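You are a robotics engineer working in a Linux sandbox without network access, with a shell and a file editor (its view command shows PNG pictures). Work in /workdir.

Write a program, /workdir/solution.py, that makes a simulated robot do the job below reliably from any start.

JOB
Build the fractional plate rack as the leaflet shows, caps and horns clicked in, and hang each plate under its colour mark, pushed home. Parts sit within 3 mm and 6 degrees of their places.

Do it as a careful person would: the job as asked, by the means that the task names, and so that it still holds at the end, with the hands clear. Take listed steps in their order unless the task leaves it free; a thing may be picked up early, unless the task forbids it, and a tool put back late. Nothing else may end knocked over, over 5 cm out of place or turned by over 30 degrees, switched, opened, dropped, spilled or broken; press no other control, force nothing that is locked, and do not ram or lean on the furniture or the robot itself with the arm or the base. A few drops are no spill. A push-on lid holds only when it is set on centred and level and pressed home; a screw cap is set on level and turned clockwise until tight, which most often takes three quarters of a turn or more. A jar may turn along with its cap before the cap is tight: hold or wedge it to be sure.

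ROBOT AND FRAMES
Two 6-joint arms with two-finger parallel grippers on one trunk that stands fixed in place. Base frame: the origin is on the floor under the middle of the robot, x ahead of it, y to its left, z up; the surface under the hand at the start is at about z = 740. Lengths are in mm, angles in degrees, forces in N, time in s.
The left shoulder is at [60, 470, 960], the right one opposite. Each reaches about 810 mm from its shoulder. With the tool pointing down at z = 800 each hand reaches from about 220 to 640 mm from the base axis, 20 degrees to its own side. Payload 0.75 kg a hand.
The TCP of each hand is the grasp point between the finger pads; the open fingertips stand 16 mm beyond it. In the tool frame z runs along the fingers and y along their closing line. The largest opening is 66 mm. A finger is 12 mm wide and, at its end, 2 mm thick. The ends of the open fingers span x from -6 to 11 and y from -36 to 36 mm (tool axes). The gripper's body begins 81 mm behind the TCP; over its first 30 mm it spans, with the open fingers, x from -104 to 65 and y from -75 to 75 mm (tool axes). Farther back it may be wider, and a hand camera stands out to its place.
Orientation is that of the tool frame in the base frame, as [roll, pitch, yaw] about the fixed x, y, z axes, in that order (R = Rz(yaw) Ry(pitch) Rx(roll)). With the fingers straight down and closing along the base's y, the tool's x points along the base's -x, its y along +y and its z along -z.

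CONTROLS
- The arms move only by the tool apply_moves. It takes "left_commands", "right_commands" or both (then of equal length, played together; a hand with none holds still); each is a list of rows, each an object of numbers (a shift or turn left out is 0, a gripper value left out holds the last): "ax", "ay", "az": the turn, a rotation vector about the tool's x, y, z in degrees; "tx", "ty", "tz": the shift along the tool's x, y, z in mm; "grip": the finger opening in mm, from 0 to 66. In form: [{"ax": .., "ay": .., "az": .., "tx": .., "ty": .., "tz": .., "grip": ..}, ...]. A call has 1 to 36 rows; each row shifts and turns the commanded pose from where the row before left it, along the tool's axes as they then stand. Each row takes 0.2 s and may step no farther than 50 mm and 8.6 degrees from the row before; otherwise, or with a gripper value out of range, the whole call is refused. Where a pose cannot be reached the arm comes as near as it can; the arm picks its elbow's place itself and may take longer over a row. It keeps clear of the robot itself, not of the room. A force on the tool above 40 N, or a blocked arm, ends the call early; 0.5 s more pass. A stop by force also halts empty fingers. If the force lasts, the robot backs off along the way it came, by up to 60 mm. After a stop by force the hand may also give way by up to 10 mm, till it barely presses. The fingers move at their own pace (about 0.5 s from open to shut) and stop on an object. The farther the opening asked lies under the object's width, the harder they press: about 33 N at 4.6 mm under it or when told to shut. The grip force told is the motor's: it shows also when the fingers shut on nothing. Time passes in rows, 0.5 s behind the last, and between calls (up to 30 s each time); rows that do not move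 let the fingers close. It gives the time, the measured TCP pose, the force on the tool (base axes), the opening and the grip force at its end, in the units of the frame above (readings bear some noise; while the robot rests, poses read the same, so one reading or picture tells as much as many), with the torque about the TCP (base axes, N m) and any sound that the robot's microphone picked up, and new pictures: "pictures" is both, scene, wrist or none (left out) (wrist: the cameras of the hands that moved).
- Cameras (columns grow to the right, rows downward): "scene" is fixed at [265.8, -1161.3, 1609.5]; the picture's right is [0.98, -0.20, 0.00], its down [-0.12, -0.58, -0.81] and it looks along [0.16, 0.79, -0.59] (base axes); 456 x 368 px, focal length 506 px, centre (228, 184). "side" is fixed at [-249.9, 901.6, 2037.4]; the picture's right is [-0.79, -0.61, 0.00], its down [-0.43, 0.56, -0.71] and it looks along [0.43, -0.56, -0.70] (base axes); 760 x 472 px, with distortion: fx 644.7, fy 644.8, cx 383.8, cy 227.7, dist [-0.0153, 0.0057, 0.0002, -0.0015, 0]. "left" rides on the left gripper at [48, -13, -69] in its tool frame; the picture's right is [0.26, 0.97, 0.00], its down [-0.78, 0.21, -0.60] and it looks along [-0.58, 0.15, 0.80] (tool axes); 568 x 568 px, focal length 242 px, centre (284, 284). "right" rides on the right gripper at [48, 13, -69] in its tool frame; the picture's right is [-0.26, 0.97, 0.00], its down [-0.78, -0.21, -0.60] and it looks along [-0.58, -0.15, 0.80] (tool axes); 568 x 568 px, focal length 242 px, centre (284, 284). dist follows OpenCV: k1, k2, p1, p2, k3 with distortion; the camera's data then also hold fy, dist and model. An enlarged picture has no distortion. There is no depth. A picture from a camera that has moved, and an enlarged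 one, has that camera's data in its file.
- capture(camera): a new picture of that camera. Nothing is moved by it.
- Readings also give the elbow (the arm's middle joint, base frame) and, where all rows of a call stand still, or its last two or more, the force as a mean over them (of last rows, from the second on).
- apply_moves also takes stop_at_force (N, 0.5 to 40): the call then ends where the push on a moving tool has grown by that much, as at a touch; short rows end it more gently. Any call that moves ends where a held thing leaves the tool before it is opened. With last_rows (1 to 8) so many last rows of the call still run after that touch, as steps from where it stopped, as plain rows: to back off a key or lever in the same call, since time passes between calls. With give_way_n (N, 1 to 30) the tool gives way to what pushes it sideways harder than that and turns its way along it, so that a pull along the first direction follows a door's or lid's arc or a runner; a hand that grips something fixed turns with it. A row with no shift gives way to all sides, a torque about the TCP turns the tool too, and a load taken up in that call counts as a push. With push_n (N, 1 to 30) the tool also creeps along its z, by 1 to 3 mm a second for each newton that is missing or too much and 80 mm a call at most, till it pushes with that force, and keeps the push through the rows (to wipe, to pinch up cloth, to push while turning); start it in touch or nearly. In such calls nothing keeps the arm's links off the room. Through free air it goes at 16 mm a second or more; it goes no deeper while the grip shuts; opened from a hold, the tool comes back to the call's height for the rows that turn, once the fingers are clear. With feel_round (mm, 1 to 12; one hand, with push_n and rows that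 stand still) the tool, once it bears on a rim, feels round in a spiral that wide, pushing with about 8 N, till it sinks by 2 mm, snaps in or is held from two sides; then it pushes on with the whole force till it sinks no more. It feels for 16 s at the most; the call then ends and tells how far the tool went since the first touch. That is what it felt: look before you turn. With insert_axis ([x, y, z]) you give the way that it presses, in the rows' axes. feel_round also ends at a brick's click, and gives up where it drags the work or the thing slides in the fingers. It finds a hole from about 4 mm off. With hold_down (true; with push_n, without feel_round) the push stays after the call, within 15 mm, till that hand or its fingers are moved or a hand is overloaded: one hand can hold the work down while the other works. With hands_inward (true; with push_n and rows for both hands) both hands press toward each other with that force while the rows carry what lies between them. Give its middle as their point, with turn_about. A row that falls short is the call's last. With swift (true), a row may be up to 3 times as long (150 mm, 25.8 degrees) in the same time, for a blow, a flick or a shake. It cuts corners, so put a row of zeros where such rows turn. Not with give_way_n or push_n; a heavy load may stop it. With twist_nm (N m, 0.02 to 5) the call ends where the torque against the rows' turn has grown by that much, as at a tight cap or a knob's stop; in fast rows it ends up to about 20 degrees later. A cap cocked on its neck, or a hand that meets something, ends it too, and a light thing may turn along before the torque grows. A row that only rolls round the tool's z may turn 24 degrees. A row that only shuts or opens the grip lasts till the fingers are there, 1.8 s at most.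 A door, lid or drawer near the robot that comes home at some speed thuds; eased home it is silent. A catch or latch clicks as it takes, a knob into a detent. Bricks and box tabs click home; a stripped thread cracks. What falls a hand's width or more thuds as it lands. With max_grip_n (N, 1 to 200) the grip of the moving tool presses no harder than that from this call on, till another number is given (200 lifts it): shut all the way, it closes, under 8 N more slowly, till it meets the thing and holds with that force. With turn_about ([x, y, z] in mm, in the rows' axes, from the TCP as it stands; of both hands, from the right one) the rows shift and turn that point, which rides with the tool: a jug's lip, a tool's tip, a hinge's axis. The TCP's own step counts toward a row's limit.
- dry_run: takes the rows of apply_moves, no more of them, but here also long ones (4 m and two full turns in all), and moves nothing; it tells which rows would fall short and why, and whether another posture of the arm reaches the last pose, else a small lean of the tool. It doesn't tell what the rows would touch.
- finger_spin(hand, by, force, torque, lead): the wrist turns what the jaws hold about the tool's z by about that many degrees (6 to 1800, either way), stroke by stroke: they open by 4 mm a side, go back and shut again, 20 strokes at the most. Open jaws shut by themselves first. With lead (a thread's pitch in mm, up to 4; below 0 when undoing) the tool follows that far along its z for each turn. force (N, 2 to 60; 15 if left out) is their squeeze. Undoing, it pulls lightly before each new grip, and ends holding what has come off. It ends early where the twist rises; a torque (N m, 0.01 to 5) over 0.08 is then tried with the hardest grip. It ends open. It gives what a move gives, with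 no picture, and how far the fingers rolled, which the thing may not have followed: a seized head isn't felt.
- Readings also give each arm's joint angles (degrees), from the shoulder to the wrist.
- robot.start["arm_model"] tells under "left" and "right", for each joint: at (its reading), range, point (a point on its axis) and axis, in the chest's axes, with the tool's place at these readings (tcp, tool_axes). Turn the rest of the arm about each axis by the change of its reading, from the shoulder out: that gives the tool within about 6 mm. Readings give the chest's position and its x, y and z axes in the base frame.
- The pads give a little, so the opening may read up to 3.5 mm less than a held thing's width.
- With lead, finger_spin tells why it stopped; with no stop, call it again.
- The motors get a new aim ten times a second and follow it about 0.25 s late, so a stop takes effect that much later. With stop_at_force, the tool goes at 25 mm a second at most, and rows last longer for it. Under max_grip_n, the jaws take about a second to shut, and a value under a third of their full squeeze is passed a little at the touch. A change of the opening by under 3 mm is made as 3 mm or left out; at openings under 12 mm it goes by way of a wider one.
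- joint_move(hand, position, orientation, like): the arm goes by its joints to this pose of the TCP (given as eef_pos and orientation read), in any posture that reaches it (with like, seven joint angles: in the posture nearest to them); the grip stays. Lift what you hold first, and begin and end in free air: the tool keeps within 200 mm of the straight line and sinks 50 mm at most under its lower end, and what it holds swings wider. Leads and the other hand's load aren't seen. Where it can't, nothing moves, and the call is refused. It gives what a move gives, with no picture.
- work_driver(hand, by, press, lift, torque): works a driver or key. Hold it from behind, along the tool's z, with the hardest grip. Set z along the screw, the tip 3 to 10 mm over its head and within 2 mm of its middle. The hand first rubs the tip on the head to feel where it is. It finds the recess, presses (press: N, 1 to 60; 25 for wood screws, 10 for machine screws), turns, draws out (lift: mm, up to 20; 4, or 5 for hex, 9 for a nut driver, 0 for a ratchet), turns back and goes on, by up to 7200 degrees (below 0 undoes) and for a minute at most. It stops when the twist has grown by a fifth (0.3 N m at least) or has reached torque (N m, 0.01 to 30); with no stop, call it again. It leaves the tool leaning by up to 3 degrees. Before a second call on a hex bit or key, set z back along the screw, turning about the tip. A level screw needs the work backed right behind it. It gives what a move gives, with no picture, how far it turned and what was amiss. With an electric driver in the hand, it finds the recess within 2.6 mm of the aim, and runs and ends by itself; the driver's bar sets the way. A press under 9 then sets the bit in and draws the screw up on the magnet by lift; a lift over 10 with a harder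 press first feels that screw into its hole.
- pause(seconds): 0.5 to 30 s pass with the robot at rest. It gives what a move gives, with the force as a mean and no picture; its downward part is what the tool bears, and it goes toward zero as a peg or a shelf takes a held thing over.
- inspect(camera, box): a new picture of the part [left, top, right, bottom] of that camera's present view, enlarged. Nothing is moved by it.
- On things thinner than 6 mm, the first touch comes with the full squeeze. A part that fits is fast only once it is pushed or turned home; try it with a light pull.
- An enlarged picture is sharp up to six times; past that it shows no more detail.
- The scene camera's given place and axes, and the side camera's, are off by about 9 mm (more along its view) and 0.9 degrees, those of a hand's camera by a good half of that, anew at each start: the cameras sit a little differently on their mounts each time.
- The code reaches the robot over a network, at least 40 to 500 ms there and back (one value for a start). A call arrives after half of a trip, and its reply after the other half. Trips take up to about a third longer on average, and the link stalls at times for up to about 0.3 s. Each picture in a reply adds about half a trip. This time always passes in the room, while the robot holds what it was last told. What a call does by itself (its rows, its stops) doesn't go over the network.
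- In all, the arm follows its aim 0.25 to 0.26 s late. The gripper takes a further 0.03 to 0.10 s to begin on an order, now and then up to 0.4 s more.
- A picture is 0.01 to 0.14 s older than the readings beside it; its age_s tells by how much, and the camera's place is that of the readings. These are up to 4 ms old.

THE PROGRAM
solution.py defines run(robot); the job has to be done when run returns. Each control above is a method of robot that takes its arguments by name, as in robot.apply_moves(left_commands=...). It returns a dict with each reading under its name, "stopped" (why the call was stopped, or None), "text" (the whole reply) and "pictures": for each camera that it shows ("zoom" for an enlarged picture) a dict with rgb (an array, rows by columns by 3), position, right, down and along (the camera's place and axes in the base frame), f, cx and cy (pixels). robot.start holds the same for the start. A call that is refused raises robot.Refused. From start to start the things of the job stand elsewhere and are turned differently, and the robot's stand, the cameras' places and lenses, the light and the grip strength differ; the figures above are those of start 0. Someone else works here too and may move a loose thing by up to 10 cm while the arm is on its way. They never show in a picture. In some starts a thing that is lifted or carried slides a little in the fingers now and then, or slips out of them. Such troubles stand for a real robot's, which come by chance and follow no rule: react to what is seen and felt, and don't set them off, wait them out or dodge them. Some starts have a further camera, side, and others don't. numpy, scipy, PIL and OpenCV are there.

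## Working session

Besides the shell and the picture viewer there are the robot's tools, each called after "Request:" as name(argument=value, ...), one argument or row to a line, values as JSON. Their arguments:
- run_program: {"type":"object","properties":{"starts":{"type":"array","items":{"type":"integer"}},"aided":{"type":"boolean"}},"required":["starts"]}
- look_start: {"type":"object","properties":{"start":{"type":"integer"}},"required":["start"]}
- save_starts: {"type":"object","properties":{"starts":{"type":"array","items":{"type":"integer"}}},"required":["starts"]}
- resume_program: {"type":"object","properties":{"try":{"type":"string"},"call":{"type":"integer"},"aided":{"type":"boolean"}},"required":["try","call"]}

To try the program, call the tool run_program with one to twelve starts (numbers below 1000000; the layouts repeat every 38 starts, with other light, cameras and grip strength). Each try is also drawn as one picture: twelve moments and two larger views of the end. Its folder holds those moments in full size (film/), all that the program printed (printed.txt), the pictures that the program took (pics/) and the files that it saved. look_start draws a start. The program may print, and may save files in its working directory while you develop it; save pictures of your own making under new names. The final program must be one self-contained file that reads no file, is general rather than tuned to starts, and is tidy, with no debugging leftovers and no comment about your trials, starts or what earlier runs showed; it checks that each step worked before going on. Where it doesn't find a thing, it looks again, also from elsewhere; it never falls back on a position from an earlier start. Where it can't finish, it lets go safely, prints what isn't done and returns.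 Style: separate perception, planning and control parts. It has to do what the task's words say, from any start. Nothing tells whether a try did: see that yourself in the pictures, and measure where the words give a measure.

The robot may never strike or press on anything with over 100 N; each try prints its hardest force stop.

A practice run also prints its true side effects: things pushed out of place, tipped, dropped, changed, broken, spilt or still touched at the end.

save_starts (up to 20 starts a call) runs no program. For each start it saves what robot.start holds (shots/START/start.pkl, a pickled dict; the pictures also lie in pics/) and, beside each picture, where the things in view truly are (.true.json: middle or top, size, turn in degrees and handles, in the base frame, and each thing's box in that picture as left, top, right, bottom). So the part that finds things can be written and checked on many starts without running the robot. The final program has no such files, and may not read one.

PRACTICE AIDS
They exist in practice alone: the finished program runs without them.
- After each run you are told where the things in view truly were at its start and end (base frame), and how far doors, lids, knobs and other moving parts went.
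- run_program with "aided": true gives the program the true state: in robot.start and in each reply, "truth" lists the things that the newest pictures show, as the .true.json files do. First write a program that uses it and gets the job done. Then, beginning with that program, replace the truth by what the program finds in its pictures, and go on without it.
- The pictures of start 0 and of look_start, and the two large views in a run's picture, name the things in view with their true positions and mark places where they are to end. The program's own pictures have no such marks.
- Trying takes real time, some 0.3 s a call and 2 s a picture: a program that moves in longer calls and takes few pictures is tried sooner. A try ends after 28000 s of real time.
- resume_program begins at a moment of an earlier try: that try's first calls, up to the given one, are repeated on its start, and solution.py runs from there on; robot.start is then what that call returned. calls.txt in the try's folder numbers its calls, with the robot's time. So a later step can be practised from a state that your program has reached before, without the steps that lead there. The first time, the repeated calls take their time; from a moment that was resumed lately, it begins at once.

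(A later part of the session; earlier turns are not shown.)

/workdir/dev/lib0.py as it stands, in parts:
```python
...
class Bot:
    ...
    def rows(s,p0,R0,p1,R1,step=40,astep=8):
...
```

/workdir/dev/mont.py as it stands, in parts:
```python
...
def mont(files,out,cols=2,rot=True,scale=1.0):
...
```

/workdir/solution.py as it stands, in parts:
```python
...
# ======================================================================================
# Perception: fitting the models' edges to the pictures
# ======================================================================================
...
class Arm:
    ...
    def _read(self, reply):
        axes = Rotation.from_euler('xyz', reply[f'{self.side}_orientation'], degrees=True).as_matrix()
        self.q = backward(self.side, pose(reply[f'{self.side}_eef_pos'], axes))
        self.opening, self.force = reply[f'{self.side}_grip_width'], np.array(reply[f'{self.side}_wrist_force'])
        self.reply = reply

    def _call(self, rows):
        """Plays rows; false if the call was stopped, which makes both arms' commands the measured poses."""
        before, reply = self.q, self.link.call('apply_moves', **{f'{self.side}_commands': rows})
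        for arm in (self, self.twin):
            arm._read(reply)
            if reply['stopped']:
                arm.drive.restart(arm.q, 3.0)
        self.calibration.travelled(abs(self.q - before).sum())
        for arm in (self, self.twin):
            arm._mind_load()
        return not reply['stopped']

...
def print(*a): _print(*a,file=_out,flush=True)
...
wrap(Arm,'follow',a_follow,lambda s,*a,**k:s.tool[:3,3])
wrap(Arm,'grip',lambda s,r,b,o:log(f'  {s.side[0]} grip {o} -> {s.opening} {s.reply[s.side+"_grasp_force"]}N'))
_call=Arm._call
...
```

```bash
cd /workdir && dev/lg 27 185 222 2; echo; dev/lg 27 28 60 10
```

```text
185 rack q0.73/622 d[0.1 0.3 -0. -0. -0. 0.] at [0. 0. 0.] [0. 0. 0.] 
185 carry 1.3 left w47.0 q[-64 45 95 89 57 61] z[0.9 0.1 -0.5]
186 l move 3 err [-0.5 -0.2 -0.7 -0.2 0. -0.] F[2.2 -8.6 -0.5] g46.8
188 meas horn q0.80/332 d[-0.2 -0.1 0. 0.2 0.1 0.] at [-61.3 112.5 67.2] r[-149.9 -0. 0.2] 
189 l move 13 err [-0.2 0.3 0.2 -0.3 -0.1 -0.] F[-4.3 7.3 2.7] g46.8
189 touch plan right [-68. -30. 13.3] [0.2 0.3 -1.] [-1. 0. -0.2] q [49 45 81 -1 37 48]
190 l move 11 err [0.5 -0.1 -0.6 0.3 0.1 0.2] F[4.6 -8.5 -1.4] g46.8
the horn under the orange mark: there is no free way for the right arm
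192 rack q0.75/639 d[0.3 0.3 -0. -0. -0. 0.1] at [0. 0. 0.] [0. 0. 0.] 
192 carry 1.3 left w47.0 q[-64 45 95 90 57 61] z[0.9 0.1 -0.5]
193 l move 1 err [0. 0.6 0.2 -0.2 -0.1 0.2] F[2.9 -5.6 0.] g46.8
195 meas horn q0.78/334 d[0.1 -0.1 -0. 0.3 0. -0.] at [-60.6 112.6 68.2] r[-149.8 -0.3 0.1] 
196 l move 13 err [-0.3 0.1 0.3 0.1 0.1 -0.1] F[-4.5 7.2 2.7] g46.8
196 touch plan right [-68. -30. 13.3] [0.2 0.3 -1.] [-1. 0. -0.2] q [49 45 81 -1 37 48]
197 l move 12 err [0.1 -0.4 -0.2 0.3 0. 0.1] F[4.2 -8.4 -1.5] g46.8
the horn under the orange mark: there is no free way for the right arm
199 rack q0.77/634 d[0.1 0.2 -0. -0. -0. 0.1] at [0. 0. 0.] [0. 0. 0.] 
199 carry 1.3 left w47.0 q[-64 45 95 90 57 60] z[0.9 0.1 -0.5]
200 l move 1 err [-0.2 -0.5 -0.1 -0.2 0.1 -0.1] F[3.4 -7.3 -1.8] g46.8
202 meas horn q0.80/334 d[-0.1 -0. 0.1 0. 0. 0.1] at [-61.1 111.8 67.7] r[-150.1 0. 0.3] 
203 l move 14 err [0.2 0.2 0. -0.2 -0. 0.1] F[-4.6 8.1 3.5] g46.8
203 touch plan right [-68. -30. 13.3] [0.2 0.3 -1.] [-1. 0. -0.2] q [49 45 81 -1 37 48]
204 l move 12 err [0. 0.3 -1.1 0.3 0.1 -0.3] F[4.3 -8.2 -1.8] g46.8
the horn under the orange mark: there is no free way for the right arm
206 rack q0.76/632 d[0.2 0.2 -0. -0. -0. 0.1] at [0. 0. 0.] [0. 0. 0.] 
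206 carry 1.3 left w47.0 q[-64 45 95 90 57 60] z[0.9 0.1 -0.5]
207 l move 3 err [0. -0.3 1.4 0.2 -0.1 -0.1] F[2.2 -1.4 -0.4] g46.8
209 meas horn q0.78/335 d[0.1 -0. 0.1 0.1 -0. -0.1] at [-60.6 111.1 69.8] r[-149.6 0.1 -0.3] 
210 l move 13 err [0. 0.2 -1.1 -0.1 -0.1 -0.1] F[-4. 7.5 3.2] g46.8
210 touch plan right [-68. -30. 13.3] [0.2 0.3 -1.] [-1. 0. -0.2] q [49 45 81 -1 37 48]
211 l move 12 err [0. 0.6 -0. -0.2 0.1 0.2] F[4.3 -9.2 -1.4] g46.8
the horn under the orange mark: there is no free way for the right arm
213 rack q0.76/629 d[0.2 0.2 -0. -0. -0. 0.1] at [0. 0. 0.] [0. 0. 0.] 
213 carry 1.3 left w47.0 q[-64 45 95 90 57 60] z[0.9 0.1 -0.5]
214 l move 2 err [0.2 0.8 -0.2 0. -0.1 0.1] F[2.6 -4.2 -0.7] g46.8
216 meas horn q0.73/334 d[0.1 -0. 0.1 0. 0.3 0.] at [-60.4 112.3 68.5] r[-150. -0.1 0.2] 
217 l move 12 err [-0.2 -0.3 0.3 -0.2 -0. 0.] F[-4.6 7.6 3.1] g46.8
217 touch plan right [-68. -30. 13.3] [0.2 0.3 -1.] [-1. 0. -0.2] q [49 45 81 -1 37 48]
218 l move 12 err [0.2 0. -0.8 0.3 0. 0.2] F[4.5 -7.6 -2.6] g46.8
the horn under the orange mark: there is no free way for the right arm
220 rack q0.76/637 d[0.1 0.2 -0. -0. -0. 0.1] at [0. 0. 0.] [0. 0. 0.] 
220 carry 1.3 left w47.0 q[-64 45 95 90 57 59] z[0.9 0.1 -0.5]
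221 l move 1 err [-0. -0.2 -0.5 0.1 -0. 0.] F[3. -10.2 -1.7] g46.8

28 meas panel q0.87/447 d[0.8 1.2 1.5 0.1 -0. 0.] at [106.5 0.3 7.7] r[-0. -0.3 -0.2] err [1.3 0.3 1.7] yaw -90.0 tilt 90 
29 l move 30 err [-0.9 -0.9 -0. 0. 0.4 -0.] F[-15.3 8.6 1.4] g30.1
30 meas panel q0.91/440 d[0. 2. 1. 0.1 -0.2 0.1] at [106.6 2.3 8.8] r[0.1 -0.5 -0.1] err [1.1 2.2 2.8] yaw -90.0 tilt 90 
31 l move 31 err [1.9 -0.8 -1.7 0. 0. 0.] F[-16.6 11. 1.9] g30.1
32 l move 4 err [-1.8 -0.6 -0.6 0.2 -0.1 -0.1] F[-16.7 10.5 1.5] g30.1
33 l move 2 err [-0.2 0.5 -0.7 0.1 0.1 0.2] F[-14.6 8.9 1.7] g30.1
34 l grip 0 -> 12.5 30.0N
35 TEXT stopped in row 4 (left hand): the held thing left the tool; the commanded pose is now the measured one
36 l move 30 err [2.2 0.5 -0.9 -0. -0.3 -0.] F[18.6 -11.6 -1.] g0.0
the panel: the panel has slipped from the fingers
38 rack q0.90/385 d[-0.3 0.6 -0. 0. 0. 0.2] at [0. 0. 0.] [0. 0. 0.] 
42 guesses 148@106.5,7
42 meas panel q0.79/519 d[0.8 -0.1 0.9 -0.2 0.1 0.4] at [106.5 -1. 7.1] r[-0.4 -0.1 0.1] err [1.4 -0.7 1.1] yaw -90.0 tilt 90 
42 grasp panel 8.9 left w12 q[-30 66 32 -35 61 71] z[0.1 -0.6 -0.8] q[-36 42 78 -44 41 84] z[0.1 -0.6 -0.8]
43 l move 30 err [-0.8 0.3 0.5 -0. -0.1 -0.1] F[17.8 -9.3 -1.6] g30.1
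44 meas panel q0.87/370 d[0.1 1.3 0.5 0.1 -0.1 -0.] at [106.6 0.3 7.6] r[-0.2 -0.3 0.1] err [1.4 0.5 1.6] yaw -90.0 tilt 90 
45 l move 36 err [-1. 0.1 1.2 -0.2 0.1 -0.1] F[-16. 9.4 1.4] g30.1
46 meas panel q0.92/446 d[0. 1.8 0.8 0.2 -0.2 0.1] at [106.6 2. 8.4] r[-0. -0.4 0.1] err [1.2 2. 2.4] yaw -90.0 tilt 90 
47 l move 31 err [-0.8 0.1 -0.7 0.2 0.2 0.] F[-17.9 11. 1.1] g30.1
48 l grip 0 -> 12.3 29.6N
49 l move 38 err [-2.5 -0.4 -7. 0.3 0.5 0.1] F[-0.1 -0.1 -7.8] g11.8
49 carry 3.6 left w12 q[-36 42 78 -44 41 84] z[0.1 -0.6 -0.8]
50 l move 132 err [0.2 0.8 0.3 0.2 -0.3 0.2] F[13.1 -9.3 -2.4] g11.8
51 r move 285 err [-0.1 1.4 -6.7 -0.8 -0.1 0.1] F[-2.8 -10.9 -0.7] g65.9
53 meas panel q0.67/574 d[0.3 -1.7 -0.8 0.3 -3.7 3.2] at [6.4 -1.2 127.9] r[0.3 -4.1 3.3] err [-0.2 0.5 1.8] yaw -87.0 tilt 94 
54 l move 7 err [0.2 0.7 2.2 -0.1 -0.3 0.1] F[-11.6 6.9 -4.1] g11.8
56 meas panel q0.77/616 d[0.3 0.3 -0.3 -0. 0.2 -0.1] at [1.3 -3. 133.4] r[-2.5 0. -0.3] err [0.3 0.2 1.4] yaw -90.0 tilt 90 
57 l move 4 err [0.6 0.1 4.3 -0.1 -0.4 -0.2] F[0.7 0.4 1.2] g11.8
58 l move 4 err [0.8 -1.1 0.6 0.1 0.1 -0.] F[1.4 -0.1 0.8] g11.8
59 l touch 15 err [-0.3 -1.1 -2.6 0.2 0. -0.3] F[13.4 -9.7 -4.1] g11.8
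60 l touch 0 err [-0.5 0.1 0.8 -0.4 -0.2 -0.3] F[-3.6 4.1 -3.4] g11.8
```

```bash
cd /workdir && ls runs/027_start101/pics | sed -n 1,400p | grep -E '^(15[5-9]|16[0-9]|17[0-9]|18[0-5])' | grep png; ls runs/027_start101 | head -80 | tr '\n' ' '; cat dev/mont.py
```

```text
155_left.png
156_right.png
161_right.png
162_zoom.png
164_right.png
167_right.png
176_right.png
177_zoom.png
182_left.png
bad026.pkl calls.txt d014_panel.jpg d020_cap.jpg d026_cap.jpg d028_cap.jpg d030_panel.jpg d032_panel.jpg d039_panel.jpg d047_panel.jpg d052_panel.jpg d054_cap.jpg d056_cap.jpg d065_cap.jpg d072_cap.jpg d080_cap.jpg d082_cap.jpg d084_cap.jpg d091_cap.jpg d096_cap.jpg d103_cap.jpg d105_horn.jpg d107_horn.jpg d116_horn.jpg d133_rack.jpg d138_horn.jpg d140_horn.jpg d143_horn.jpg d151_horn.jpg d167_rack.jpg d170_horn.jpg d173_horn.jpg d175_horn.jpg d181_rack.jpg d185_horn.jpg d187_horn.jpg d190_horn.jpg d196_rack.jpg d200_horn.jpg d202_horn.jpg d204_horn.jpg d210_rack.jpg d214_horn.jpg d216_horn.jpg d218_horn.jpg d226_horn.jpg d232_rack.jpg d235_horn.jpg d239_rack.jpg d242_horn.jpg d246_rack.jpg d249_horn.jpg d256_rack.jpg d259_horn.jpg d277_rack.jpg d282_horn.jpg d284_bumper.jpg d286_bumper.jpg d294_bumper.jpg d297_bumper.jpg d317_bumper.jpg d319_bumper.jpg d321_bumper.jpg d328_bumper.jpg d350_bumper.jpg d352_bumper.jpg d354_bumper.jpg d361_bumper.jpg d376_rack.jpg d380_bumper.jpg d391_bumper.jpg d393_orange.jpg d395_orange.jpg d402_orange.jpg d422_orange.jpg d424_orange.jpg d426_orange.jpg d434_orange.jpg d456_orange.jpg d458_orange.jpg import sys,cv2,numpy as np
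def mont(files,out,cols=2,rot=True,scale=1.0):
    ims=[]
    for f in files:
        im=cv2.imread(f) if isinstance(f,str) else f
        if rot and im.shape[0]==im.shape[1]: im=im[::-1,::-1]
        ims.append(im)
    H=max(i.shape[0] for i in ims);W=max(i.shape[1] for i in ims)
    rows=(len(ims)+cols-1)//cols
    o=np.zeros((rows*H,cols*W,3),np.uint8)
    for k,i in enumerate(ims): o[k//cols*H:k//cols*H+i.shape[0],k%cols*W:k%cols*W+i.shape[1]]=i
    if scale!=1: o=cv2.resize(o,None,fx=scale,fy=scale,interpolation=cv2.INTER_AREA if scale<1 else cv2.INTER_CUBIC)
    cv2.imwrite(out,o)
if __name__=='__main__':
    mont(sys.argv[3:],sys.argv[1],int(sys.argv[2]))
```

```bash
cd /workdir && ./py -c "
from mont import *
d='runs/027_start101/pics/'
ims=[(255*(cv2.imread(d+n)/255.)**.7).astype(np.uint8) for n in ('155_left.png','182_left.png')]
ims+=[(255*(cv2.imread('runs/027_start101/d167_rack.jpg')/255.)).astype(np.uint8)[:,:568][::-1,::-1]]
mont(ims,'/tmp/a.png',3,scale=0.8)"
```

```text
(no output)
```

View /tmp/a.png

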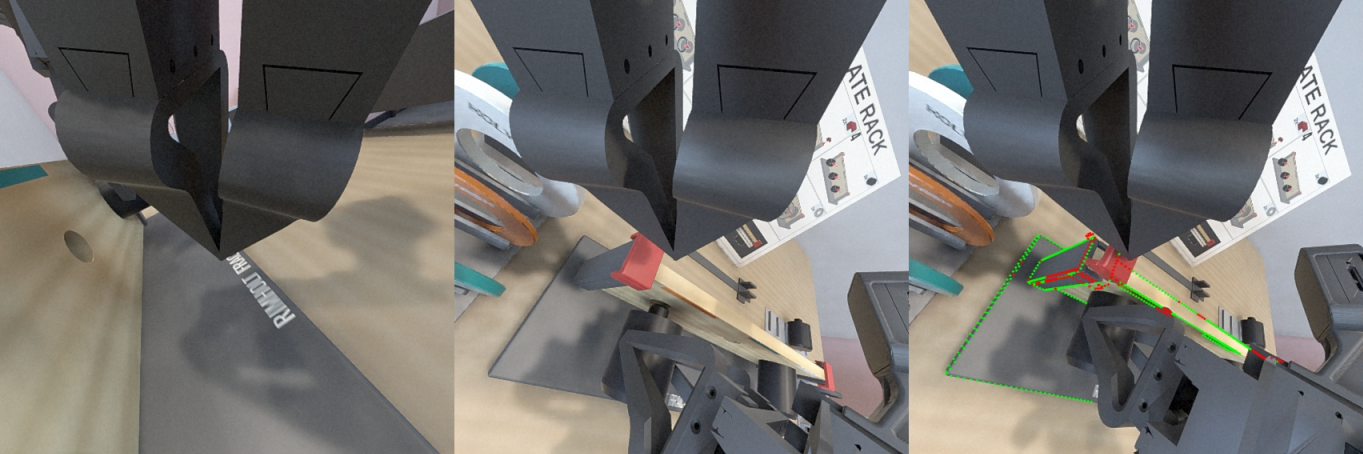

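```bash
cd /workdir && dev/lg 27 352 392 101; echo ...; dev/lg 27 672 722 101
```

```text
352 meas bumper q0.76/115 d[0.5 0.4 -0.3 -0. 0.1 0.2] at [-2.5 -391.9 38.6] r[0. 0.1 0.2] err [0.5 -0.9 -0.4] yaw -90.0 tilt 90 
353 r move 33 err [-0.8 0.9 -0.2 0. 0.1 -0.1] F[1.5 -1.8 3.9] g25.9
354 meas bumper q0.78/126 d[0.1 0.1 -0.2 0. -0.4 0.3] at [-2.4 -391.8 38.4] r[-0. -0.3 0.6] err [0.6 -0.8 -0.6] yaw -90.0 tilt 90 
355 r move 11 err [-0. 0.2 0.4 0.1 0. 0.1] F[0.6 -0.7 3.6] g25.9
356 r grip 0 -> 7.0 33.1N
357 r move 79 err [-0.8 0.8 -1.5 0.1 0.2 0.2] F[0.4 -0.1 -5.1] g7.0
357 carry 0.0 right w8.0 q[32 28 90 -1 63 -60] z[0. -0. -1.]
358 r move 311 err [-0.2 -2.2 -0.8 -0.4 -0. -0.1] F[-6.4 -5.2 0.8] g7.0
359 l move 242 err [1.2 1.7 -9. 1.2 0. 0.1] F[-2.6 10.9 0.5] g65.6
361 meas bumper q0.86/547 d[0.1 0. -0. 0.1 -0.1 -0.2] at [-72.8 -113.2 68.2] r[-0.4 -30.7 177.1] err [0.2 -0.2 0.2] yaw 90.0 tilt 90 
361 tip radii [30. 29.4]
362 r move 6 err [-0.7 0.3 -0.5 -0.1 -0. -0.] F[-8.3 -5.8 0.7] g7.0
363 r touch 8 err [-1. 0.3 -0.8 -0. 0.1 0.1] F[-8.9 -3.4 0.9] g7.0
364 r touch 4 err [-3.3 2. -1.2 0.1 0.3 0.3] F[-9.9 -3.5 -0.1] g7.0
365 r touch 7 err [-2.8 2.3 -1.5 -0. 0.2 0.4] F[-11.3 -4.4 0.] g7.0
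366 r touch 1 err [0.8 -0.5 0.1 0. -0. 0.] F[5.2 2.6 3.7] g7.0
367 r grip 16.0 -> 16.2 0.1N
368 r move 48 err [-0.2 -0.7 -1.6 -0.1 0.1 -0.1] F[0. -0.2 -5.9] g16.2
368 touch plan right [-15. -112. 94.8] [0.6 0. -0.8] [0. -1. 0.] q [40 22 112 -53 29 -10]
369 l move 590 err [-1.1 -0.2 -1.2 -0.6 -0. 0.1] F[6.9 -1.5 2.5] g65.6
370 r move 69 err [-1.5 -2.3 -1.1 -0.2 0.5 -0.2] F[6.8 5.2 -3.5] g0.0
372 r move 17 err [0.3 0.9 0.2 -0.2 -0. 0.1] F[-5.9 -5.6 1.] g0.0
373 TEXT stopped in row 6 (right hand): the force on the tool passed its limit at 48 N (the readings are from after the stop); the commanded pose is now the measured one
the bumper under the white mark: the right arm has met something
376 rack q0.68/435 d[0. 0. 0. 0. 0. 0.] at [0. 0. 0.] [0. 0. 0.] 
380 guesses -12@-4.1,67 -19@-12.1,59 -19@-13.1,59 -24@-15.0,60 22@-38.7,63 48@-42.9,66 51@-43.5,66 51@-43.8,67 46@-44.7,67
380 meas bumper q0.79/173 d[-7.5 -0.1 -0.8 -0. -0. 0.3] at [-43.5 -112.1 66.4] r[-0.1 30.7 -177.1] err [-0.5 -0.1 -0.6] yaw 91.0 tilt 89 
380 touch plan right [-15. -112. 94.8] [0.6 0. -0.8] [0. -1. 0.] q [40 22 112 -54 29 -9]
381 r move 11 err [1.6 1.1 0.7 0.3 0.1 0.2] F[7.1 5.6 -2.2] g0.0
383 r move 12 err [-1.6 1.1 -0. 0.2 -0.1 0.2] F[-5.9 -4.5 1.5] g0.0
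384 r touch 45 err [-1.8 2.1 -0.4 0.4 0.2 0.2] F[-8.2 -4.1 3.2] g0.0
385 r push 6 moved [0.7 0. 0.5 0.2 -0.1 -0.4] F[-3.7 0.2 0.1] g0.0
386 r push 8 moved [0. 0. 0.1 0.1 0. -0.1] F[-8.9 -0.1 -2.7] g0.0
387 r push 0 moved [-0.1 -0.1 0.3 0. -0.2 -0.3] F[2.6 2.3 0.4] g0.0
388 r move 59 err [-0.3 -0.5 -0.5 0.2 -0.1 -0.2] F[6.3 5.2 -4.2] g0.0
389 l move 489 err [0.3 1.1 -10.1 1.7 -0.1 -0.1] F[-6.2 9.7 -0.2] g65.6
391 guesses 143@-10.2,67 144@-10.2,67 145@-10.2,67 -22@-18.5,66 -25@-18.7,67 -66@-22.7,68 -119@-35.8,67 -127@-40.2,67 -120@-50.2,67
391 meas bumper q0.87/388 d[3.8 0.5 0.1 -0. -0.3 0.1] at [-10.2 -111.5 67.3] r[0.4 30.7 -177.2] err [-1.2 -0.5 0.3] yaw 90.0 tilt 89 
391 === STEP 9 orange plate 1
391 grasp orange 0.2 left w4.0 q[-44 34 84 2 60 46] z[0. 0. -1.] q[-47 47 58 -13 59 49] z[0. -0.3 -0.9]
392 l move 192 err [1.9 1.7 -1.3 0.2 0.2 -0.2] F[-6.3 6.2 -0.2] g22.4
...
672 l move 363 err [-2.7 0.9 -2.6 -0.9 0.1 0.5] F[6.1 -1. 2.1] g17.6
673 r move 251 err [-1.4 -0.6 -1. -0.3 0.4 0.1] F[-8.9 -6.1 -4.] g9.7
674 l move 590 err [5.5 0.5 -8.9 1.3 -0.3 0.5] F[-1.8 14.7 0.5] g65.6
676 meas white q0.87/633 d[0.2 -0.6 -0.4 -1.4 0.4 -0.7] at [-75.1 -114. 67.] r[-1.9 -129. -125.4] err [-1.1 -0. 1.] yaw -100.0 tilt 90 
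676 tip radii [33.6 32.8]
677 r move 8 err [0.5 -1.6 -0.8 -0. 0.1 0.2] F[-9.6 -4.6 -3.8] g9.7
678 r move 2 err [-0.1 0.1 0.8 -0.1 -0.1 0.] F[-6.1 -4. -3.9] g9.7
679 r touch 8 err [-0.5 -0.3 -0.2 -0. -0. 0.] F[-9.7 -5.4 -4.6] g9.7
680 r touch 7 err [-1.5 1.9 -0.7 0.1 -0. 0.1] F[-9.9 -5.1 -4.5] g9.7
681 r touch 7 err [-1.6 1.5 -1.1 0.1 -0. 0.2] F[-10.9 -5.4 -4.4] g9.7
682 r touch 2 err [0.6 -0.5 -0.1 0.1 -0. -0.1] F[-7.9 -6.1 -3.1] g9.7
683 r grip 18.0 -> 17.6 0.1N
684 r move 61 err [-0.7 0.5 -2.1 -0.1 0.2 -0.1] F[0.4 -0.8 -5.2] g17.6
684 touch plan right [-25. -112. 94.8] [0.6 0. -0.8] [0. -1. 0.] q [41 21 114 -55 29 -7]
685 l move 591 err [-1.3 -0.1 -0.5 -1. -0.1 0.3] F[7.1 -1.1 3.] g65.6
686 r move 58 err [21.2 -20.1 21.5 0.1 -2.6 -3.6] F[6.5 -6. 18.4] g0.0
688 TEXT stopped in row 4 (right hand): the force on the tool passed its limit at 49 N (the readings are from after the stop); the commanded pose is now the measured one
white plate 1: the right arm has met something
691 rack q0.74/325 d[-0.2 0.3 -0. 0. 0. 0.2] at [0. 0. 0.] [0. 0. 0.] 
695 guesses -9@-7.0,69 -29@-21.1,68 -40@-23.7,67 69@-47.0,66 69@-47.1,66 69@-47.3,66 70@-47.4,66 72@-47.6,67 71@-47.7,67
695 meas white q0.81/229 d[3.4 0.5 -0.1 -0. 0.5 -2.9] at [-47.6 -111.6 66.5] r[3.8 127.7 124.5] err [-1.6 -0.6 0.5] yaw 79.0 tilt 90 
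695 touch plan right [-25. -112. 94.8] [0.6 0. -0.8] [0. -1. 0.] q [40 21 114 -55 29 -7]
696 r move 37 err [-3.9 -1.6 -3.4 -0.5 0.5 0.2] F[1.5 0.4 3.3] g0.0
698 r move 21 err [0.7 0.4 -0.4 0.2 0.2 0.1] F[-6.3 -3.9 1.6] g0.0
699 TEXT stopped in row 5 (right hand): the force on the tool passed its limit at 50 N (the readings are from after the stop); the commanded pose is now the measured one
white plate 1: the right arm has met something
702 rack q0.72/355 d[0.1 0.2 -0. 0. -0. 0.2] at [0. 0. 0.] [0. 0. 0.] 
706 guesses -39@-10.8,69 -51@-14.5,68 97@-44.1,66 98@-44.2,66 99@-44.3,66 99@-44.3,66 99@-44.4,66 99@-44.4,66 99@-44.5,66
706 meas white q0.85/282 d[12.5 -0.1 -0.7 0. -0.2 0.5] at [-44.5 -112.1 65.9] r[0.7 -128.7 -125.5] err [-1.5 -0.1 -0.1] yaw 63.0 tilt 89 
706 touch plan right [-25. -112. 94.8] [0.6 0. -0.8] [0. -1. 0.] q [41 21 114 -55 29 -7]
707 r move 13 err [3.6 1. 2. 0.4 -0.3 0.3] F[6.4 4.8 -3.2] g0.0
709 r move 12 err [-0.1 -0.4 0.1 0.3 -0.4 0.2] F[-5.7 -4.6 2.5] g0.0
710 r touch 33 err [-3.6 3.7 -0.3 0.3 -0. 0.2] F[-10.8 -5.7 4.5] g0.0
711 r push 6 moved [1.3 0.1 0.5 0.4 0.1 -0.2] F[-2.4 2.6 -4.6] g0.0
712 r push 8 moved [0.5 -0. 0.2 0.2 0. -0.] F[-6.6 1.8 -5.4] g0.0
713 r push 0 moved [-1.6 0.6 -0.5 -0. 0.2 -0.] F[0.6 -0.9 -1.8] g0.0
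714 r move 49 err [-0. -0.2 -0.9 0. 0.2 -0.] F[6.4 5.4 -3.5] g0.0
715 l move 490 err [-0.6 0.1 -9. 1.5 -0.1 -0.1] F[-4.3 7.1 0.4] g65.6
717 guesses 151@-18.7,66 152@-18.7,66 152@-18.8,66 152@-18.8,66 -149@-28.7,67 -197@-37.1,66 -196@-48.5,67 -196@-48.9,67 -200@-49.6,67
717 meas white q0.84/441 d[9.2 0.1 -0.4 0. -0.7 -0.1] at [-18.8 -112. 66.2] r[-0.6 128.5 125.3] err [-0.8 -1. 0.2] yaw 65.0 tilt 89 
717 === STEP 18 white plate 2
717 grasp white 0.3 left w10.0 q[-30 42 69 -18 59 69] z[0. -0.3 -0.9]
718 l move 264 err [0.3 1.2 -4.2 0.2 0.5 -0.1] F[-11.3 5.6 -0.4] g27.5
719 meas white q0.77/168 d[-0. 0.1 -0.4 0. -0.1 -0.1] at [33. 263. 55.5] r[-0. -0.1 -0.1] err [-0. 1. -0.5] yaw -90.0 tilt 90 
720 l move 34 err [1.3 0.5 -0.9 0.3 0.1 -0.2] F[-1. 0.6 1.9] g27.5
721 meas white q0.78/205 d[0. -0.3 -0.5 -0. 0.1 0.] at [33. 262.7 55.] r[0. 0. -0.1] err [-0. 0.7 -1.] yaw -90.0 tilt 90 
722 l move 23 err [0.5 0.3 0.1 0. -0. -0.] F[0.9 0.7 2.4] g27.5
```

```bash
cd /workdir && grep -n 'the horn' runs/027_start105/log.txt | head; dev/lg 27 128 160 105 | cut -c1-170; echo ...;  dev/lg 27 236 300 105 | cut -c1-170
```

```text
160:[119 146s] === STEP 3 the horn under the white mark
195:the horn under the white mark: the horn has not clicked in
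231:[174 231s] === STEP 4 the horn under the orange mark
290:[218 309s] === STEP 5 the horn under the teal mark
312:the horn under the teal mark: the horn is not to be seen in the hand
336:the horn under the teal mark: the horn has caught on its way in
128 r move 254 err [2.6 -1.1 0.5 -0.4 -0.4 0.2] F[1.6 2.9 2.] g46.8
129 l move 527 err [0. 0.5 -5. 0.8 -0.5 0.1] F[-0.8 13.2 -0.6] g66.0
131 meas horn q0.63/383 d[0.4 -0.2 -1. 1.1 -4.2 0.2] at [-57.6 -113.5 66.9] r[0.5 -4.4 0.2] 
132 r move 10 err [-0.9 -0.7 -2.1 0. -0.1 -0.5] F[-8.8 -6.8 -0.2] g46.8
133 r move 2 err [-1.4 0.1 -0.8 -0.2 0. -0.1] F[-8.1 -7.7 -0.1] g46.8
133 touch plan left [-68. 30. 14.9] [0.2 -0.5 -0.9] [-0.7 0.6 -0.5] q [-47 44 85 -30 25 15]
134 l move 263 err [-0.6 -0. -1.3 0.4 0.2 -0.3] F[-5.7 6.6 3.4] g0.0
136 l move 16 err [-0.1 -0.1 0. 0.3 0.3 0.2] F[2.3 -2. 3.5] g0.0
137 l touch 15 err [-0.6 -0.1 0.6 0. -0. -0.] F[0.3 -0.3 4.8] g0.0
138 l push 18 moved [0.3 -0.1 -0.1 -0.3 -0.1 0.1] F[3.7 -3.4 21.9] g0.0
139 r touch 14 err [-2. 1.2 0.2 -0.3 0.1 0.] F[-11.7 -8.3 1.8] g46.8
140 r push 17 moved [1. -0.2 0.4 0.2 0. -0.1] F[-6.4 1.2 -6.3] g46.8
141 r push 21 moved [0.1 -0.2 0.1 -0. 0.1 -0.1] F[-9.6 -2.4 -7.9] g46.8
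142 r push 25 moved [0.3 -0.1 0.4 0.1 0.1 -0.1] F[-6.7 2.3 -6.3] g46.8
143 r push 29 moved [1.7 -0.3 0.2 0.3 -0.1 0.1] F[-9. -0.8 -6.9] g46.8
144 r push 0 moved [-1.1 0.1 -0.1 0.1 0.2 -0.1] F[1.8 3.2 -1.1] g46.8
145 l push 0 moved [-0.2 -0.8 0.6 -0.3 0.1 -0.] F[0.4 -0.7 0.4] g0.0
146 l move 30 err [-0.5 -0.3 -0.5 -0.3 -0.2 -0.1] F[1.4 -1.8 -5.8] g0.0
147 r move 27 err [0.7 1.2 -0.8 -0. -0. 0.1] F[9.4 7.6 -4.3] g46.8
the horn under the white mark: the horn has not clicked in
149 rack q0.73/889 d[0.5 0.4 -0. 0. -0. 0.6] at [0.5 0.3 -0.] [0. -0. 0.6] 
149 carry 2.9 right w47.0 q[40 32 92 -1 38 43] z[0.3 0.2 -0.9]
150 r move 5 err [-0.4 -0.6 0.6 -0.4 0.1 0.] F[8. 8. -4.9] g46.8
151 l move 170 err [-0.5 1.9 -0.2 0.3 -0.1 0.] F[4.4 -9.6 -0.6] g66.0
153 meas horn q0.57/387 d[-1.6 -0.1 1. -0.2 1.3 -0.] at [-60. -112.5 70.4] r[9.5 1.6 0.6] 
154 r move 13 err [-0.4 -0.6 -0.4 0.2 0.3 -0.5] F[-7.6 -6.1 1.3] g46.8
154 touch plan left [-67.5 -0.3 13.6] [0.2 -0.5 -0.9] [0.7 0.7 -0.2] q [-50 48 78 -24 26 97]
155 l move 172 err [-2.1 0.2 -5.3 0.5 0.3 -0.2] F[-8.4 8.1 2.8] g0.0
157 l move 8 err [1.7 -0.4 3.4 -0.1 -0.2 0.3] F[-4.8 4.3 4.1] g0.0
158 l move 4 err [1.4 1.2 -0.3 0. -0. 0.2] F[1.5 -2.1 3.7] g0.0
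159 l move 2 err [-0.3 1.1 -0.6 0.1 0.1 -0.5] F[-2.3 5.2 2.7] g0.0
160 l touch 14 err [0.3 0.1 1.4 0. 0.1 0.] F[-4.6 6.4 4.2] g0.0
...
236 r move 1 err [-0.1 -0.7 -0.7 0.1 -0. -0.] F[7.6 11.7 -5.3] g46.8
238 meas horn q0.53/367 d[0.9 0.1 -0.5 -0.2 -4.4 -0.6] at [-58.9 -1.5 67.3] r[9.9 -4.3 0.3] 
239 r move 13 err [0.3 -0.6 -0.4 -0.3 -0. -0.1] F[-9.4 -9.8 0.1] g46.8
239 touch plan left [-1.1 167.3 119.1] [0. -0.3 -1.] [-0.7 0.7 -0.2] q [-32 37 73 -14 64 14]
240 l move 320 err [-0.4 0.2 -3.2 -0.1 0.5 0.2] F[-10.3 6.4 -0.1] g0.0
242 l move 13 err [0.6 -1. 0.1 -0.1 0.2 -0.2] F[1.4 0.1 2.9] g0.0
243 l touch 14 err [0.6 -0.2 2. 0.1 0. -0.2] F[0.5 1. 5.2] g0.0
244 l push 18 moved [0.2 0.1 -0.3 0.1 0.1 -0.] F[-5.4 3.9 21.6] g0.0
245 r touch 5 err [-10.4 2.8 -2.3 -0.7 0.8 0.2] F[-17.2 -15.7 3.6] g46.8
246 r touch 1 err [-10.4 2.8 -3.8 -0.8 1.1 0.5] F[4.1 8.6 -0.8] g46.8
247 r touch 0 err [-10.4 2.7 -3.4 -0.7 1.1 0.6] F[-5.3 -1.3 5.4] g46.8
248 r touch 2 err [-10.4 3.1 -4.8 -0.8 1.1 0.3] F[6.4 11.8 -3.3] g46.8
249 r touch 0 err [-10.4 2.9 -4.7 -0.7 1.2 0.5] F[-8.8 -5.3 5.8] g46.8
250 l push 0 moved [-0. -0.1 0.1 -0. -0. 0.1] F[1.8 -0.9 1.9] g0.0
251 l move 28 err [-0.2 -0.2 -1. 0.1 0.4 -0.1] F[1.7 -0.3 -4.7] g0.0
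252 r move 18 err [-0.7 0.5 -2.6 -0.3 0. 0.3] F[10. 12. -5.] g46.8
the horn under the teal mark: the horn has caught on its way in
254 rack q0.72/1213 d[0. 0.5 -0. -0. -0. -0.2] at [0.5 0.3 -0.] [0. -0. 0.6] 
254 carry 2.9 right w47.0 q[49 46 67 -3 49 52] z[0.3 0.2 -0.9]
255 r move 8 err [-1. 0. -0.8 -0.4 0.2 -0.2] F[9. 10.9 -4.4] g46.8
256 l move 236 err [-1.3 -0.4 1.6 0.3 -0.1 0.1] F[3.7 -7.3 -0.8] g65.7
258 meas horn q0.66/387 d[0.8 0.1 0.1 -0.7 3.8 0.4] at [-59.1 -1.1 67.7] r[8.9 4.2 0.5] 
259 r move 9 err [-1.7 -1.8 -1.2 -0.2 0.2 -0.1] F[-2.3 -3.9 1.2] g46.8
260 r move 4 err [0.6 -0. 1.1 0.2 -0.3 -0.] F[-8.9 -10.4 0.4] g46.8
261 r move 1 err [1.3 -0.9 0.1 0.2 0. -0.2] F[-9.1 -10.6 1.8] g46.8
261 touch plan left [-1.1 167.3 118.8] [0.2 0. -1.] [-1. -0. -0.2] q [-39 36 72 7 64 -46]
262 l move 231 err [-2.5 -0.4 -6.3 0.4 0.8 -0.2] F[-9.4 7.4 -0.8] g0.0
264 l move 9 err [1.3 -0.6 1.1 -0.2 0.1 -0.1] F[1. -1.1 2.6] g0.0
265 l touch 16 err [0.8 0.3 1.4 -0. -0.1 0.2] F[2.3 -1.2 7.5] g0.0
266 l push 18 moved [0.2 0.1 -0.1 -0. 0.1 0.1] F[-6.1 5.2 21.1] g0.0
267 r touch 12 err [-0.5 0.2 -0.8 0. 0. 0.] F[-10.5 -10.1 -0.6] g46.8
268 r push 17 moved [1.2 0.2 0.6 0.3 0.1 -0.4] F[-6.1 2.8 -3.6] g46.8
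269 TEXT heard: snap
269 r push 21 moved [1.1 -0.7 0.3 0.1 -0.1 0.] F[-3.9 5.7 -2.4] g46.8
270 r push 0 moved [-0.3 -0.1 -0.5 0. 0. 0.] F[5. 5.9 -1.4] g46.8
271 l push 0 moved [-0.1 -0. 0.1 0.1 0.1 -0.1] F[-2.3 1.6 0.] g0.0
272 l move 28 err [-0.4 1.1 -2. 0. 0.3 0.3] F[0.4 0.4 -5.] g0.0
274 rack q0.73/925 d[0.3 -0.2 0. -0. 0. -0.3] at [0.8 0.2 -0.] [0. 0. 0.2] 
275 r grip 55.0 -> 54.9 0.1N
276 r move 71 err [0.2 0.3 -0.8 0.1 0. -0.5] F[8.5 10.6 -2.2] g54.9
277 l move 192 err [-0.2 1.1 -0.8 0.5 -0.1 -0.1] F[5.5 -6.5 0.5] g66.0
279 guesses 78@-31.4,68 78@-31.6,68 -57@-40.1,69
279 meas horn q0.74/330 d[4.7 0.2 -0.3 0. -0. 0.4] at [-31.6 0.2 68.] r[9.6 0. 0.6] 
279 === STEP 6 the bumper under the orange mark
279 grasp bumper 0.7 right w8.0 q[-6 18 119 32 48 62] z[-0. 0.3 -0.9] q[45 53 56 42 47 -68] z[-0. 0.6 -0.8]
280 r move 412 err [0.7 2.1 1.2 0.7 -0.3 -0.1] F[-4.9 0.2 1.2] g25.8
281 meas bumper q0.77/121 d[0. -0. -0.2 -0. 0.2 0.4] at [-75. -392.3 38.7] r[0. 0.2 0.4] err [0. -0.3 -0.3] yaw -90.0 tilt 90 
282 r move 40 err [-0.9 0.2 -1.9 0.2 0.5 0.3] F[1.8 -1. 1.9] g25.8
283 meas bumper q0.84/142 d[0. 0. -0.1 0. -0.1 -0.1] at [-74.9 -392.3 38.6] r[-0. 0.1 0.4] err [0.1 -0.3 -0.4] yaw -90.0 tilt 90 
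284 r move 10 err [-0.6 -0.2 -0.2 -0. 0. 0.1] F[1. -0.5 3.4] g25.8
285 r grip 0 -> 7.2 32.2N
286 r move 80 err [-1.3 0.4 -0.7 0.1 -0.1 0.2] F[1. 0.1 -3.9] g7.2
286 carry 0.5 right w8.0 q[45 53 55 41 48 -67] z[-0. 0.6 -0.8]
287 l move 329 err [-1.8 -0.6 -1.4 -1. -0. -0.3] F[6.8 -2.5 2.1] g66.0
288 r move 501 err [-3.1 -0.5 -10. -1. 0.1 0.3] F[0.7 2.1 3.1] g7.2
289 l move 385 err [-0.2 0.4 -2.4 0.5 -0.3 -0.1] F[1.2 8.7 0.7] g66.0
291 meas bumper q0.67/581 d[0.3 -0.7 -0.3 -0.8 1.2 -0.1] at [-77.7 109.4 55.2] r[2.6 -87.3 156.9] err [-0.7 -0.6 -0.8] yaw 90.0 tilt 91 
291 tip radii [29.8 28.7]
292 r move 12 err [0.7 -1.4 -2.3 -0.5 0.1 0.1] F[-0.6 -1.1 -6.] g7.2
294 meas bumper q0.68/582 d[0.3 -0.3 0.4 0.6 -0.2 -0.1] at [-72. 108.6 66.9] r[-0.2 87.5 -157.] err [0. -0.4 -0.1] yaw 92.0 tilt 89 
294 tip radii [29.2 28.3]
295 r move 6 err [-0.1 -1.2 -0. -0.1 0.2 0.] F[-10.2 -11.2 1.] g7.2
296 r move 3 err [-2.3 -0.1 0.2 0. 0.1 0.1] F[-11.1 -11.4 1.2] g7.2
297 r touch 10 err [-0.7 0.4 -0.6 -0.2 0.1 0.1] F[-11.1 -11.5 0.9] g7.2
298 r touch 5 err [-2.8 2. -1.6 -0. 0.2 0.3] F[-12. -11.8 0.6] g7.2
299 r touch 6 err [-3.6 1.9 -1.8 -0. 0.2 0.2] F[-13. -10.6 1.1] g7.2
300 r touch 4 err [-3.7 1.5 -2.1 0.1 0.2 0.2] F[-12.9 -11.2 -0.2] g7.2
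```

```bash
cd /workdir && sed -n '160,168p;370,377p' runs/027_start101/calls.txt | cut -c1-400; ls runs/027_start101 | grep -v -E 'jpg|pkl'; ls dev
```

```text
160 253.9 s apply_moves
161 255.6 s apply_moves
162 257.5 s apply_moves
163 258.4 s apply_moves
164 259.6 s apply_moves
165 261.1 s apply_moves
166 261.2 s capture
167 261.6 s capture
168 263.1 s apply_moves
370 578.8 s apply_moves
371 579.0 s capture
372 580.5 s apply_moves
373 582.3 s apply_moves
374 584.0 s apply_moves
375 584.1 s capture
376 584.5 s capture
377 585.0 s capture
calls.txt
film
film.png
log.txt
pics
printed.txt
solution.py
ba.py
ba2.py
build.py
cal.py
debug.py
dims.py
ed.py
err.py
err2.py
fing.py
fing2.py
g.py
geo.py
hornfit.py
kin.py
lg
lib0.py
mk.sh
model0.py
mont.py
plan.py
plot.py
pm.py
world2.py
y0.py
```

```bash
cd /workdir && cat > dev/exp1.py <<'E'
import numpy as np, cv2
from scipy.spatial.transform import Rotation
np.set_printoptions(precision=1,suppress=True)
out=open('log.txt','w')
def run(robot):
    S={'r':robot.start}
    def R(side): return Rotation.from_euler('xyz',S['r'][side+'_orientation'],degrees=True).as_matrix()
    def rep(side,tag):
        r=S['r'];extra=[l for l in r['text'].split('\n') if l.startswith(('heard','stopped'))]
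        print(tag,np.array(r[side+'_eef_pos']),np.array(r[side+'_wrist_force']),r[side+'_grip_width'],r[side+'_grasp_force'],extra,file=out,flush=True)
    def mv(side,d,n=1,grip=None):
        v=R(side).T@np.array(d,float)/n;rows=[dict(tx=v[0],ty=v[1],tz=v[2]) for _ in range(n)]
        if grip is not None: rows[0]['grip']=grip
        S['r']=robot.apply_moves(**{side+'_commands':rows});rep(side,str(d))
    def pic(cam,name,box=None):
        r=robot.inspect(camera=cam,box=box)['pictures']['zoom'] if box else robot.capture(camera=cam)['pictures'][cam]
        cv2.imwrite(name+'.png',r['rgb'][:,:,::-1])
    t=robot.start['time_s']
    exec(open('/dev/null').read())
    if abs(t-259.6)<.05:
        pic('left','x0',[180,160,380,360])
        mv('left',[0,0,0],1,5);pic('left','x1',[180,160,380,360])
        for k in range(5): mv('left',[0,0,6])
        pic('left','x2',[180,160,380,360])
    if abs(t-258.4)<.05:
        for k in range(10):
            mv('left',[0,0,6]);pic('left',f'x{k}',[180,160,380,360])
    if abs(t-580.5)<.05:
        for k in range(9):
            mv('right',[4,0,0]);pic('right',f'x{k}',[180,160,380,360])
            if S['r']['stopped']: break
E
cp dev/exp1.py solution.py
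```

```text
(no output)
```

Request:
resume_program(
  try="027_start101",
  call=164,
  aided=true,
)

```text
start 101: the program ran to its end; ended at 266 s after 9 calls; force stops 0; side effects: pr horn2 is still touched; picture: runs/028_start101/film.png
truly, at the start (base frame, mm): plywood back panel middle [595.0, -120.0, 796.0], turned -90.0 degrees; rubber bumper middle [415.0, -512.0, 779.0], turned -90.0 degrees; orange eighth-kilo plate middle [415.0, 143.0, 788.0], turned -90.0 degrees; orange eighth-kilo plate middle [487.0, 143.0, 788.0], turned -90.0 degrees; orange eighth-kilo plate middle [451.0, 263.0, 788.0], turned -90.0 degrees; orange eighth-kilo plate middle [523.0, 263.0, 788.0], turned -90.0 degrees; rubber bumper middle [451.0, -512.0, 779.0], turned -90.0 degrees; teal quarter-kilo plate middle [451.0, 142.0, 792.0], turned -90.0 degrees; teal quarter-kilo plate middle [559.0, 142.0, 792.0], turned -90.0 degrees; teal quarter-kilo plate middle [415.0, 262.0, 792.0], turned -90.0 degrees; teal quarter-kilo plate middle [559.0, 262.0, 792.0], turned -90.0 degrees; rubber bumper middle [487.0, -511.0, 779.0], turned -90.0 degrees; white half-kilo plate middle [523.0, 142.0, 796.0], turned -90.0 degrees; white half-kilo plate middle [487.0, 262.0, 796.0], turned -90.0 degrees; channel cap middle [357.0, -139.0, 747.0], turned 72.0 degrees; channel cap middle [603.0, -607.0, 747.0], turned -62.0 degrees
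truly, at the end (base frame, mm): plywood back panel middle [490.0, -119.0, 802.0], turned -90.0 degrees; rubber bumper middle [415.0, -512.0, 779.0], turned -90.0 degrees; orange eighth-kilo plate middle [415.0, 143.0, 788.0], turned -90.0 degrees; orange eighth-kilo plate middle [487.0, 143.0, 788.0], turned -90.0 degrees; orange eighth-kilo plate middle [451.0, 263.0, 788.0], turned -90.0 degrees; orange eighth-kilo plate middle [523.0, 263.0, 788.0], turned -90.0 degrees; rubber bumper middle [451.0, -512.0, 779.0], turned -90.0 degrees; teal quarter-kilo plate middle [451.0, 142.0, 792.0], turned -90.0 degrees; teal quarter-kilo plate middle [559.0, 142.0, 792.0], turned -90.0 degrees; teal quarter-kilo plate middle [415.0, 262.0, 792.0], turned -90.0 degrees; teal quarter-kilo plate middle [559.0, 262.0, 792.0], turned -90.0 degrees; rubber bumper middle [487.0, -511.0, 779.0], turned -90.0 degrees; white half-kilo plate middle [523.0, 142.0, 796.0], turned -90.0 degrees; white half-kilo plate middle [487.0, 262.0, 796.0], turned -90.0 degrees; channel cap middle [490.0, 47.0, 850.0], turned 90.0 degrees; channel cap middle [490.0, -287.0, 850.0], turned 90.0 degrees
```

Request:
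resume_program(
  try="027_start101",
  call=372,
  aided=true,
)

```text
start 101: the program ran to its end; ended at 580 s after 0 calls; force stops 0; side effects: none; picture: runs/029_start101/film.png
truly, at the start (base frame, mm): plywood back panel middle [595.0, -120.0, 796.0], turned -90.0 degrees; rubber bumper middle [415.0, -512.0, 779.0], turned -90.0 degrees; orange eighth-kilo plate middle [415.0, 143.0, 788.0], turned -90.0 degrees; orange eighth-kilo plate middle [487.0, 143.0, 788.0], turned -90.0 degrees; orange eighth-kilo plate middle [451.0, 263.0, 788.0], turned -90.0 degrees; orange eighth-kilo plate middle [523.0, 263.0, 788.0], turned -90.0 degrees; rubber bumper middle [451.0, -512.0, 779.0], turned -90.0 degrees; teal quarter-kilo plate middle [451.0, 142.0, 792.0], turned -90.0 degrees; teal quarter-kilo plate middle [559.0, 142.0, 792.0], turned -90.0 degrees; teal quarter-kilo plate middle [415.0, 262.0, 792.0], turned -90.0 degrees; teal quarter-kilo plate middle [559.0, 262.0, 792.0], turned -90.0 degrees; rubber bumper middle [487.0, -511.0, 779.0], turned -90.0 degrees; white half-kilo plate middle [523.0, 142.0, 796.0], turned -90.0 degrees; white half-kilo plate middle [487.0, 262.0, 796.0], turned -90.0 degrees; channel cap middle [357.0, -139.0, 747.0], turned 72.0 degrees; channel cap middle [603.0, -607.0, 747.0], turned -62.0 degrees
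truly, at the end (base frame, mm): plywood back panel middle [490.0, -119.0, 802.0], turned -90.0 degrees; rubber bumper middle [480.0, -7.0, 807.0], turned 91.0 degrees; orange eighth-kilo plate middle [415.0, 143.0, 788.0], turned -90.0 degrees; orange eighth-kilo plate middle [487.0, 143.0, 788.0], turned -90.0 degrees; orange eighth-kilo plate middle [451.0, 263.0, 788.0], turned -90.0 degrees; orange eighth-kilo plate middle [523.0, 263.0, 788.0], turned -90.0 degrees; rubber bumper middle [480.0, -119.0, 807.0], turned 90.0 degrees; teal quarter-kilo plate middle [451.0, 142.0, 792.0], turned -90.0 degrees; teal quarter-kilo plate middle [559.0, 142.0, 792.0], turned -90.0 degrees; teal quarter-kilo plate middle [415.0, 262.0, 792.0], turned -90.0 degrees; teal quarter-kilo plate middle [559.0, 262.0, 792.0], turned -90.0 degrees; rubber bumper middle [443.0, -231.0, 807.0], turned 90.0 degrees; white half-kilo plate middle [523.0, 142.0, 796.0], turned -90.0 degrees; white half-kilo plate middle [487.0, 262.0, 796.0], turned -90.0 degrees; channel cap middle [451.0, 359.0, 747.0], turned -2.0 degrees; channel cap middle [490.0, -287.0, 850.0], turned 90.0 degrees
```

```bash
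cd /workdir && cat runs/028_start101/log.txt; sed -i 's/<\.05/<.3/g' dev/exp1.py; cp dev/exp1.py solution.py; ./py -c "
from mont import *
d='runs/028_start101/'
mont([(255*(cv2.imread(d+f'x{k}.png')/255.)**.7).astype(np.uint8) for k in range(3)],'/tmp/a.png',3,scale=0.7)"
```

```text
[0, 0, 0] [491.2  51.4 868.1] [-1.7  1.1  1.2] 6.2 0.3 []
[0, 0, 6] [491.1  51.6 868. ] [-0.8 -1.8 -3.2] 5.7 0.1 []
[0, 0, 6] [491.1  51.6 868.2] [ 2.3 -3.4 -6.6] 5.7 0.1 []
[0, 0, 6] [491.   51.6 868.4] [  7.4  -8.9 -11.3] 5.7 0.0 []
[0, 0, 6] [489.5  53.3 879.3] [ 2.3 -2.6 -4.3] 5.9 0.1 []
[0, 0, 6] [488.8  54.  883.8] [ 3.5 -2.5 -5.9] 5.9 0.0 []
```

View /tmp/a.png

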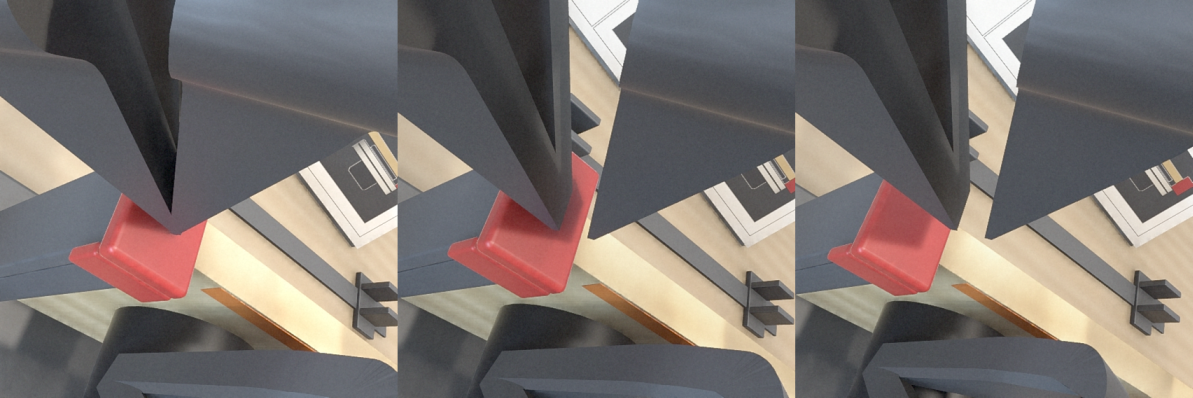

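Request:
resume_program(
  try="027_start101",
  call=372,
  aided=true,
)

```text
start 101: the program ran to its end; ended at 590 s after 18 calls; force stops 0; side effects: pr bumper2 is still touched; picture: runs/030_start101/film.png
truly, at the start (base frame, mm): plywood back panel middle [595.0, -120.0, 796.0], turned -90.0 degrees; rubber bumper middle [415.0, -512.0, 779.0], turned -90.0 degrees; orange eighth-kilo plate middle [415.0, 143.0, 788.0], turned -90.0 degrees; orange eighth-kilo plate middle [487.0, 143.0, 788.0], turned -90.0 degrees; orange eighth-kilo plate middle [451.0, 263.0, 788.0], turned -90.0 degrees; orange eighth-kilo plate middle [523.0, 263.0, 788.0], turned -90.0 degrees; rubber bumper middle [451.0, -512.0, 779.0], turned -90.0 degrees; teal quarter-kilo plate middle [451.0, 142.0, 792.0], turned -90.0 degrees; teal quarter-kilo plate middle [559.0, 142.0, 792.0], turned -90.0 degrees; teal quarter-kilo plate middle [415.0, 262.0, 792.0], turned -90.0 degrees; teal quarter-kilo plate middle [559.0, 262.0, 792.0], turned -90.0 degrees; rubber bumper middle [487.0, -511.0, 779.0], turned -90.0 degrees; white half-kilo plate middle [523.0, 142.0, 796.0], turned -90.0 degrees; white half-kilo plate middle [487.0, 262.0, 796.0], turned -90.0 degrees; channel cap middle [357.0, -139.0, 747.0], turned 72.0 degrees; channel cap middle [603.0, -607.0, 747.0], turned -62.0 degrees
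truly, at the end (base frame, mm): plywood back panel middle [490.0, -119.0, 802.0], turned -90.0 degrees; rubber bumper middle [480.0, -7.0, 807.0], turned 91.0 degrees; orange eighth-kilo plate middle [415.0, 143.0, 788.0], turned -90.0 degrees; orange eighth-kilo plate middle [487.0, 143.0, 788.0], turned -90.0 degrees; orange eighth-kilo plate middle [451.0, 263.0, 788.0], turned -90.0 degrees; orange eighth-kilo plate middle [523.0, 263.0, 788.0], turned -90.0 degrees; rubber bumper middle [480.0, -119.0, 807.0], turned 90.0 degrees; teal quarter-kilo plate middle [451.0, 142.0, 792.0], turned -90.0 degrees; teal quarter-kilo plate middle [559.0, 142.0, 792.0], turned -90.0 degrees; teal quarter-kilo plate middle [415.0, 262.0, 792.0], turned -90.0 degrees; teal quarter-kilo plate middle [559.0, 262.0, 792.0], turned -90.0 degrees; rubber bumper middle [471.0, -231.0, 807.0], turned 91.0 degrees; white half-kilo plate middle [523.0, 142.0, 796.0], turned -90.0 degrees; white half-kilo plate middle [487.0, 262.0, 796.0], turned -90.0 degrees; channel cap middle [451.0, 359.0, 747.0], turned -2.0 degrees; channel cap middle [490.0, -287.0, 850.0], turned 90.0 degrees
```

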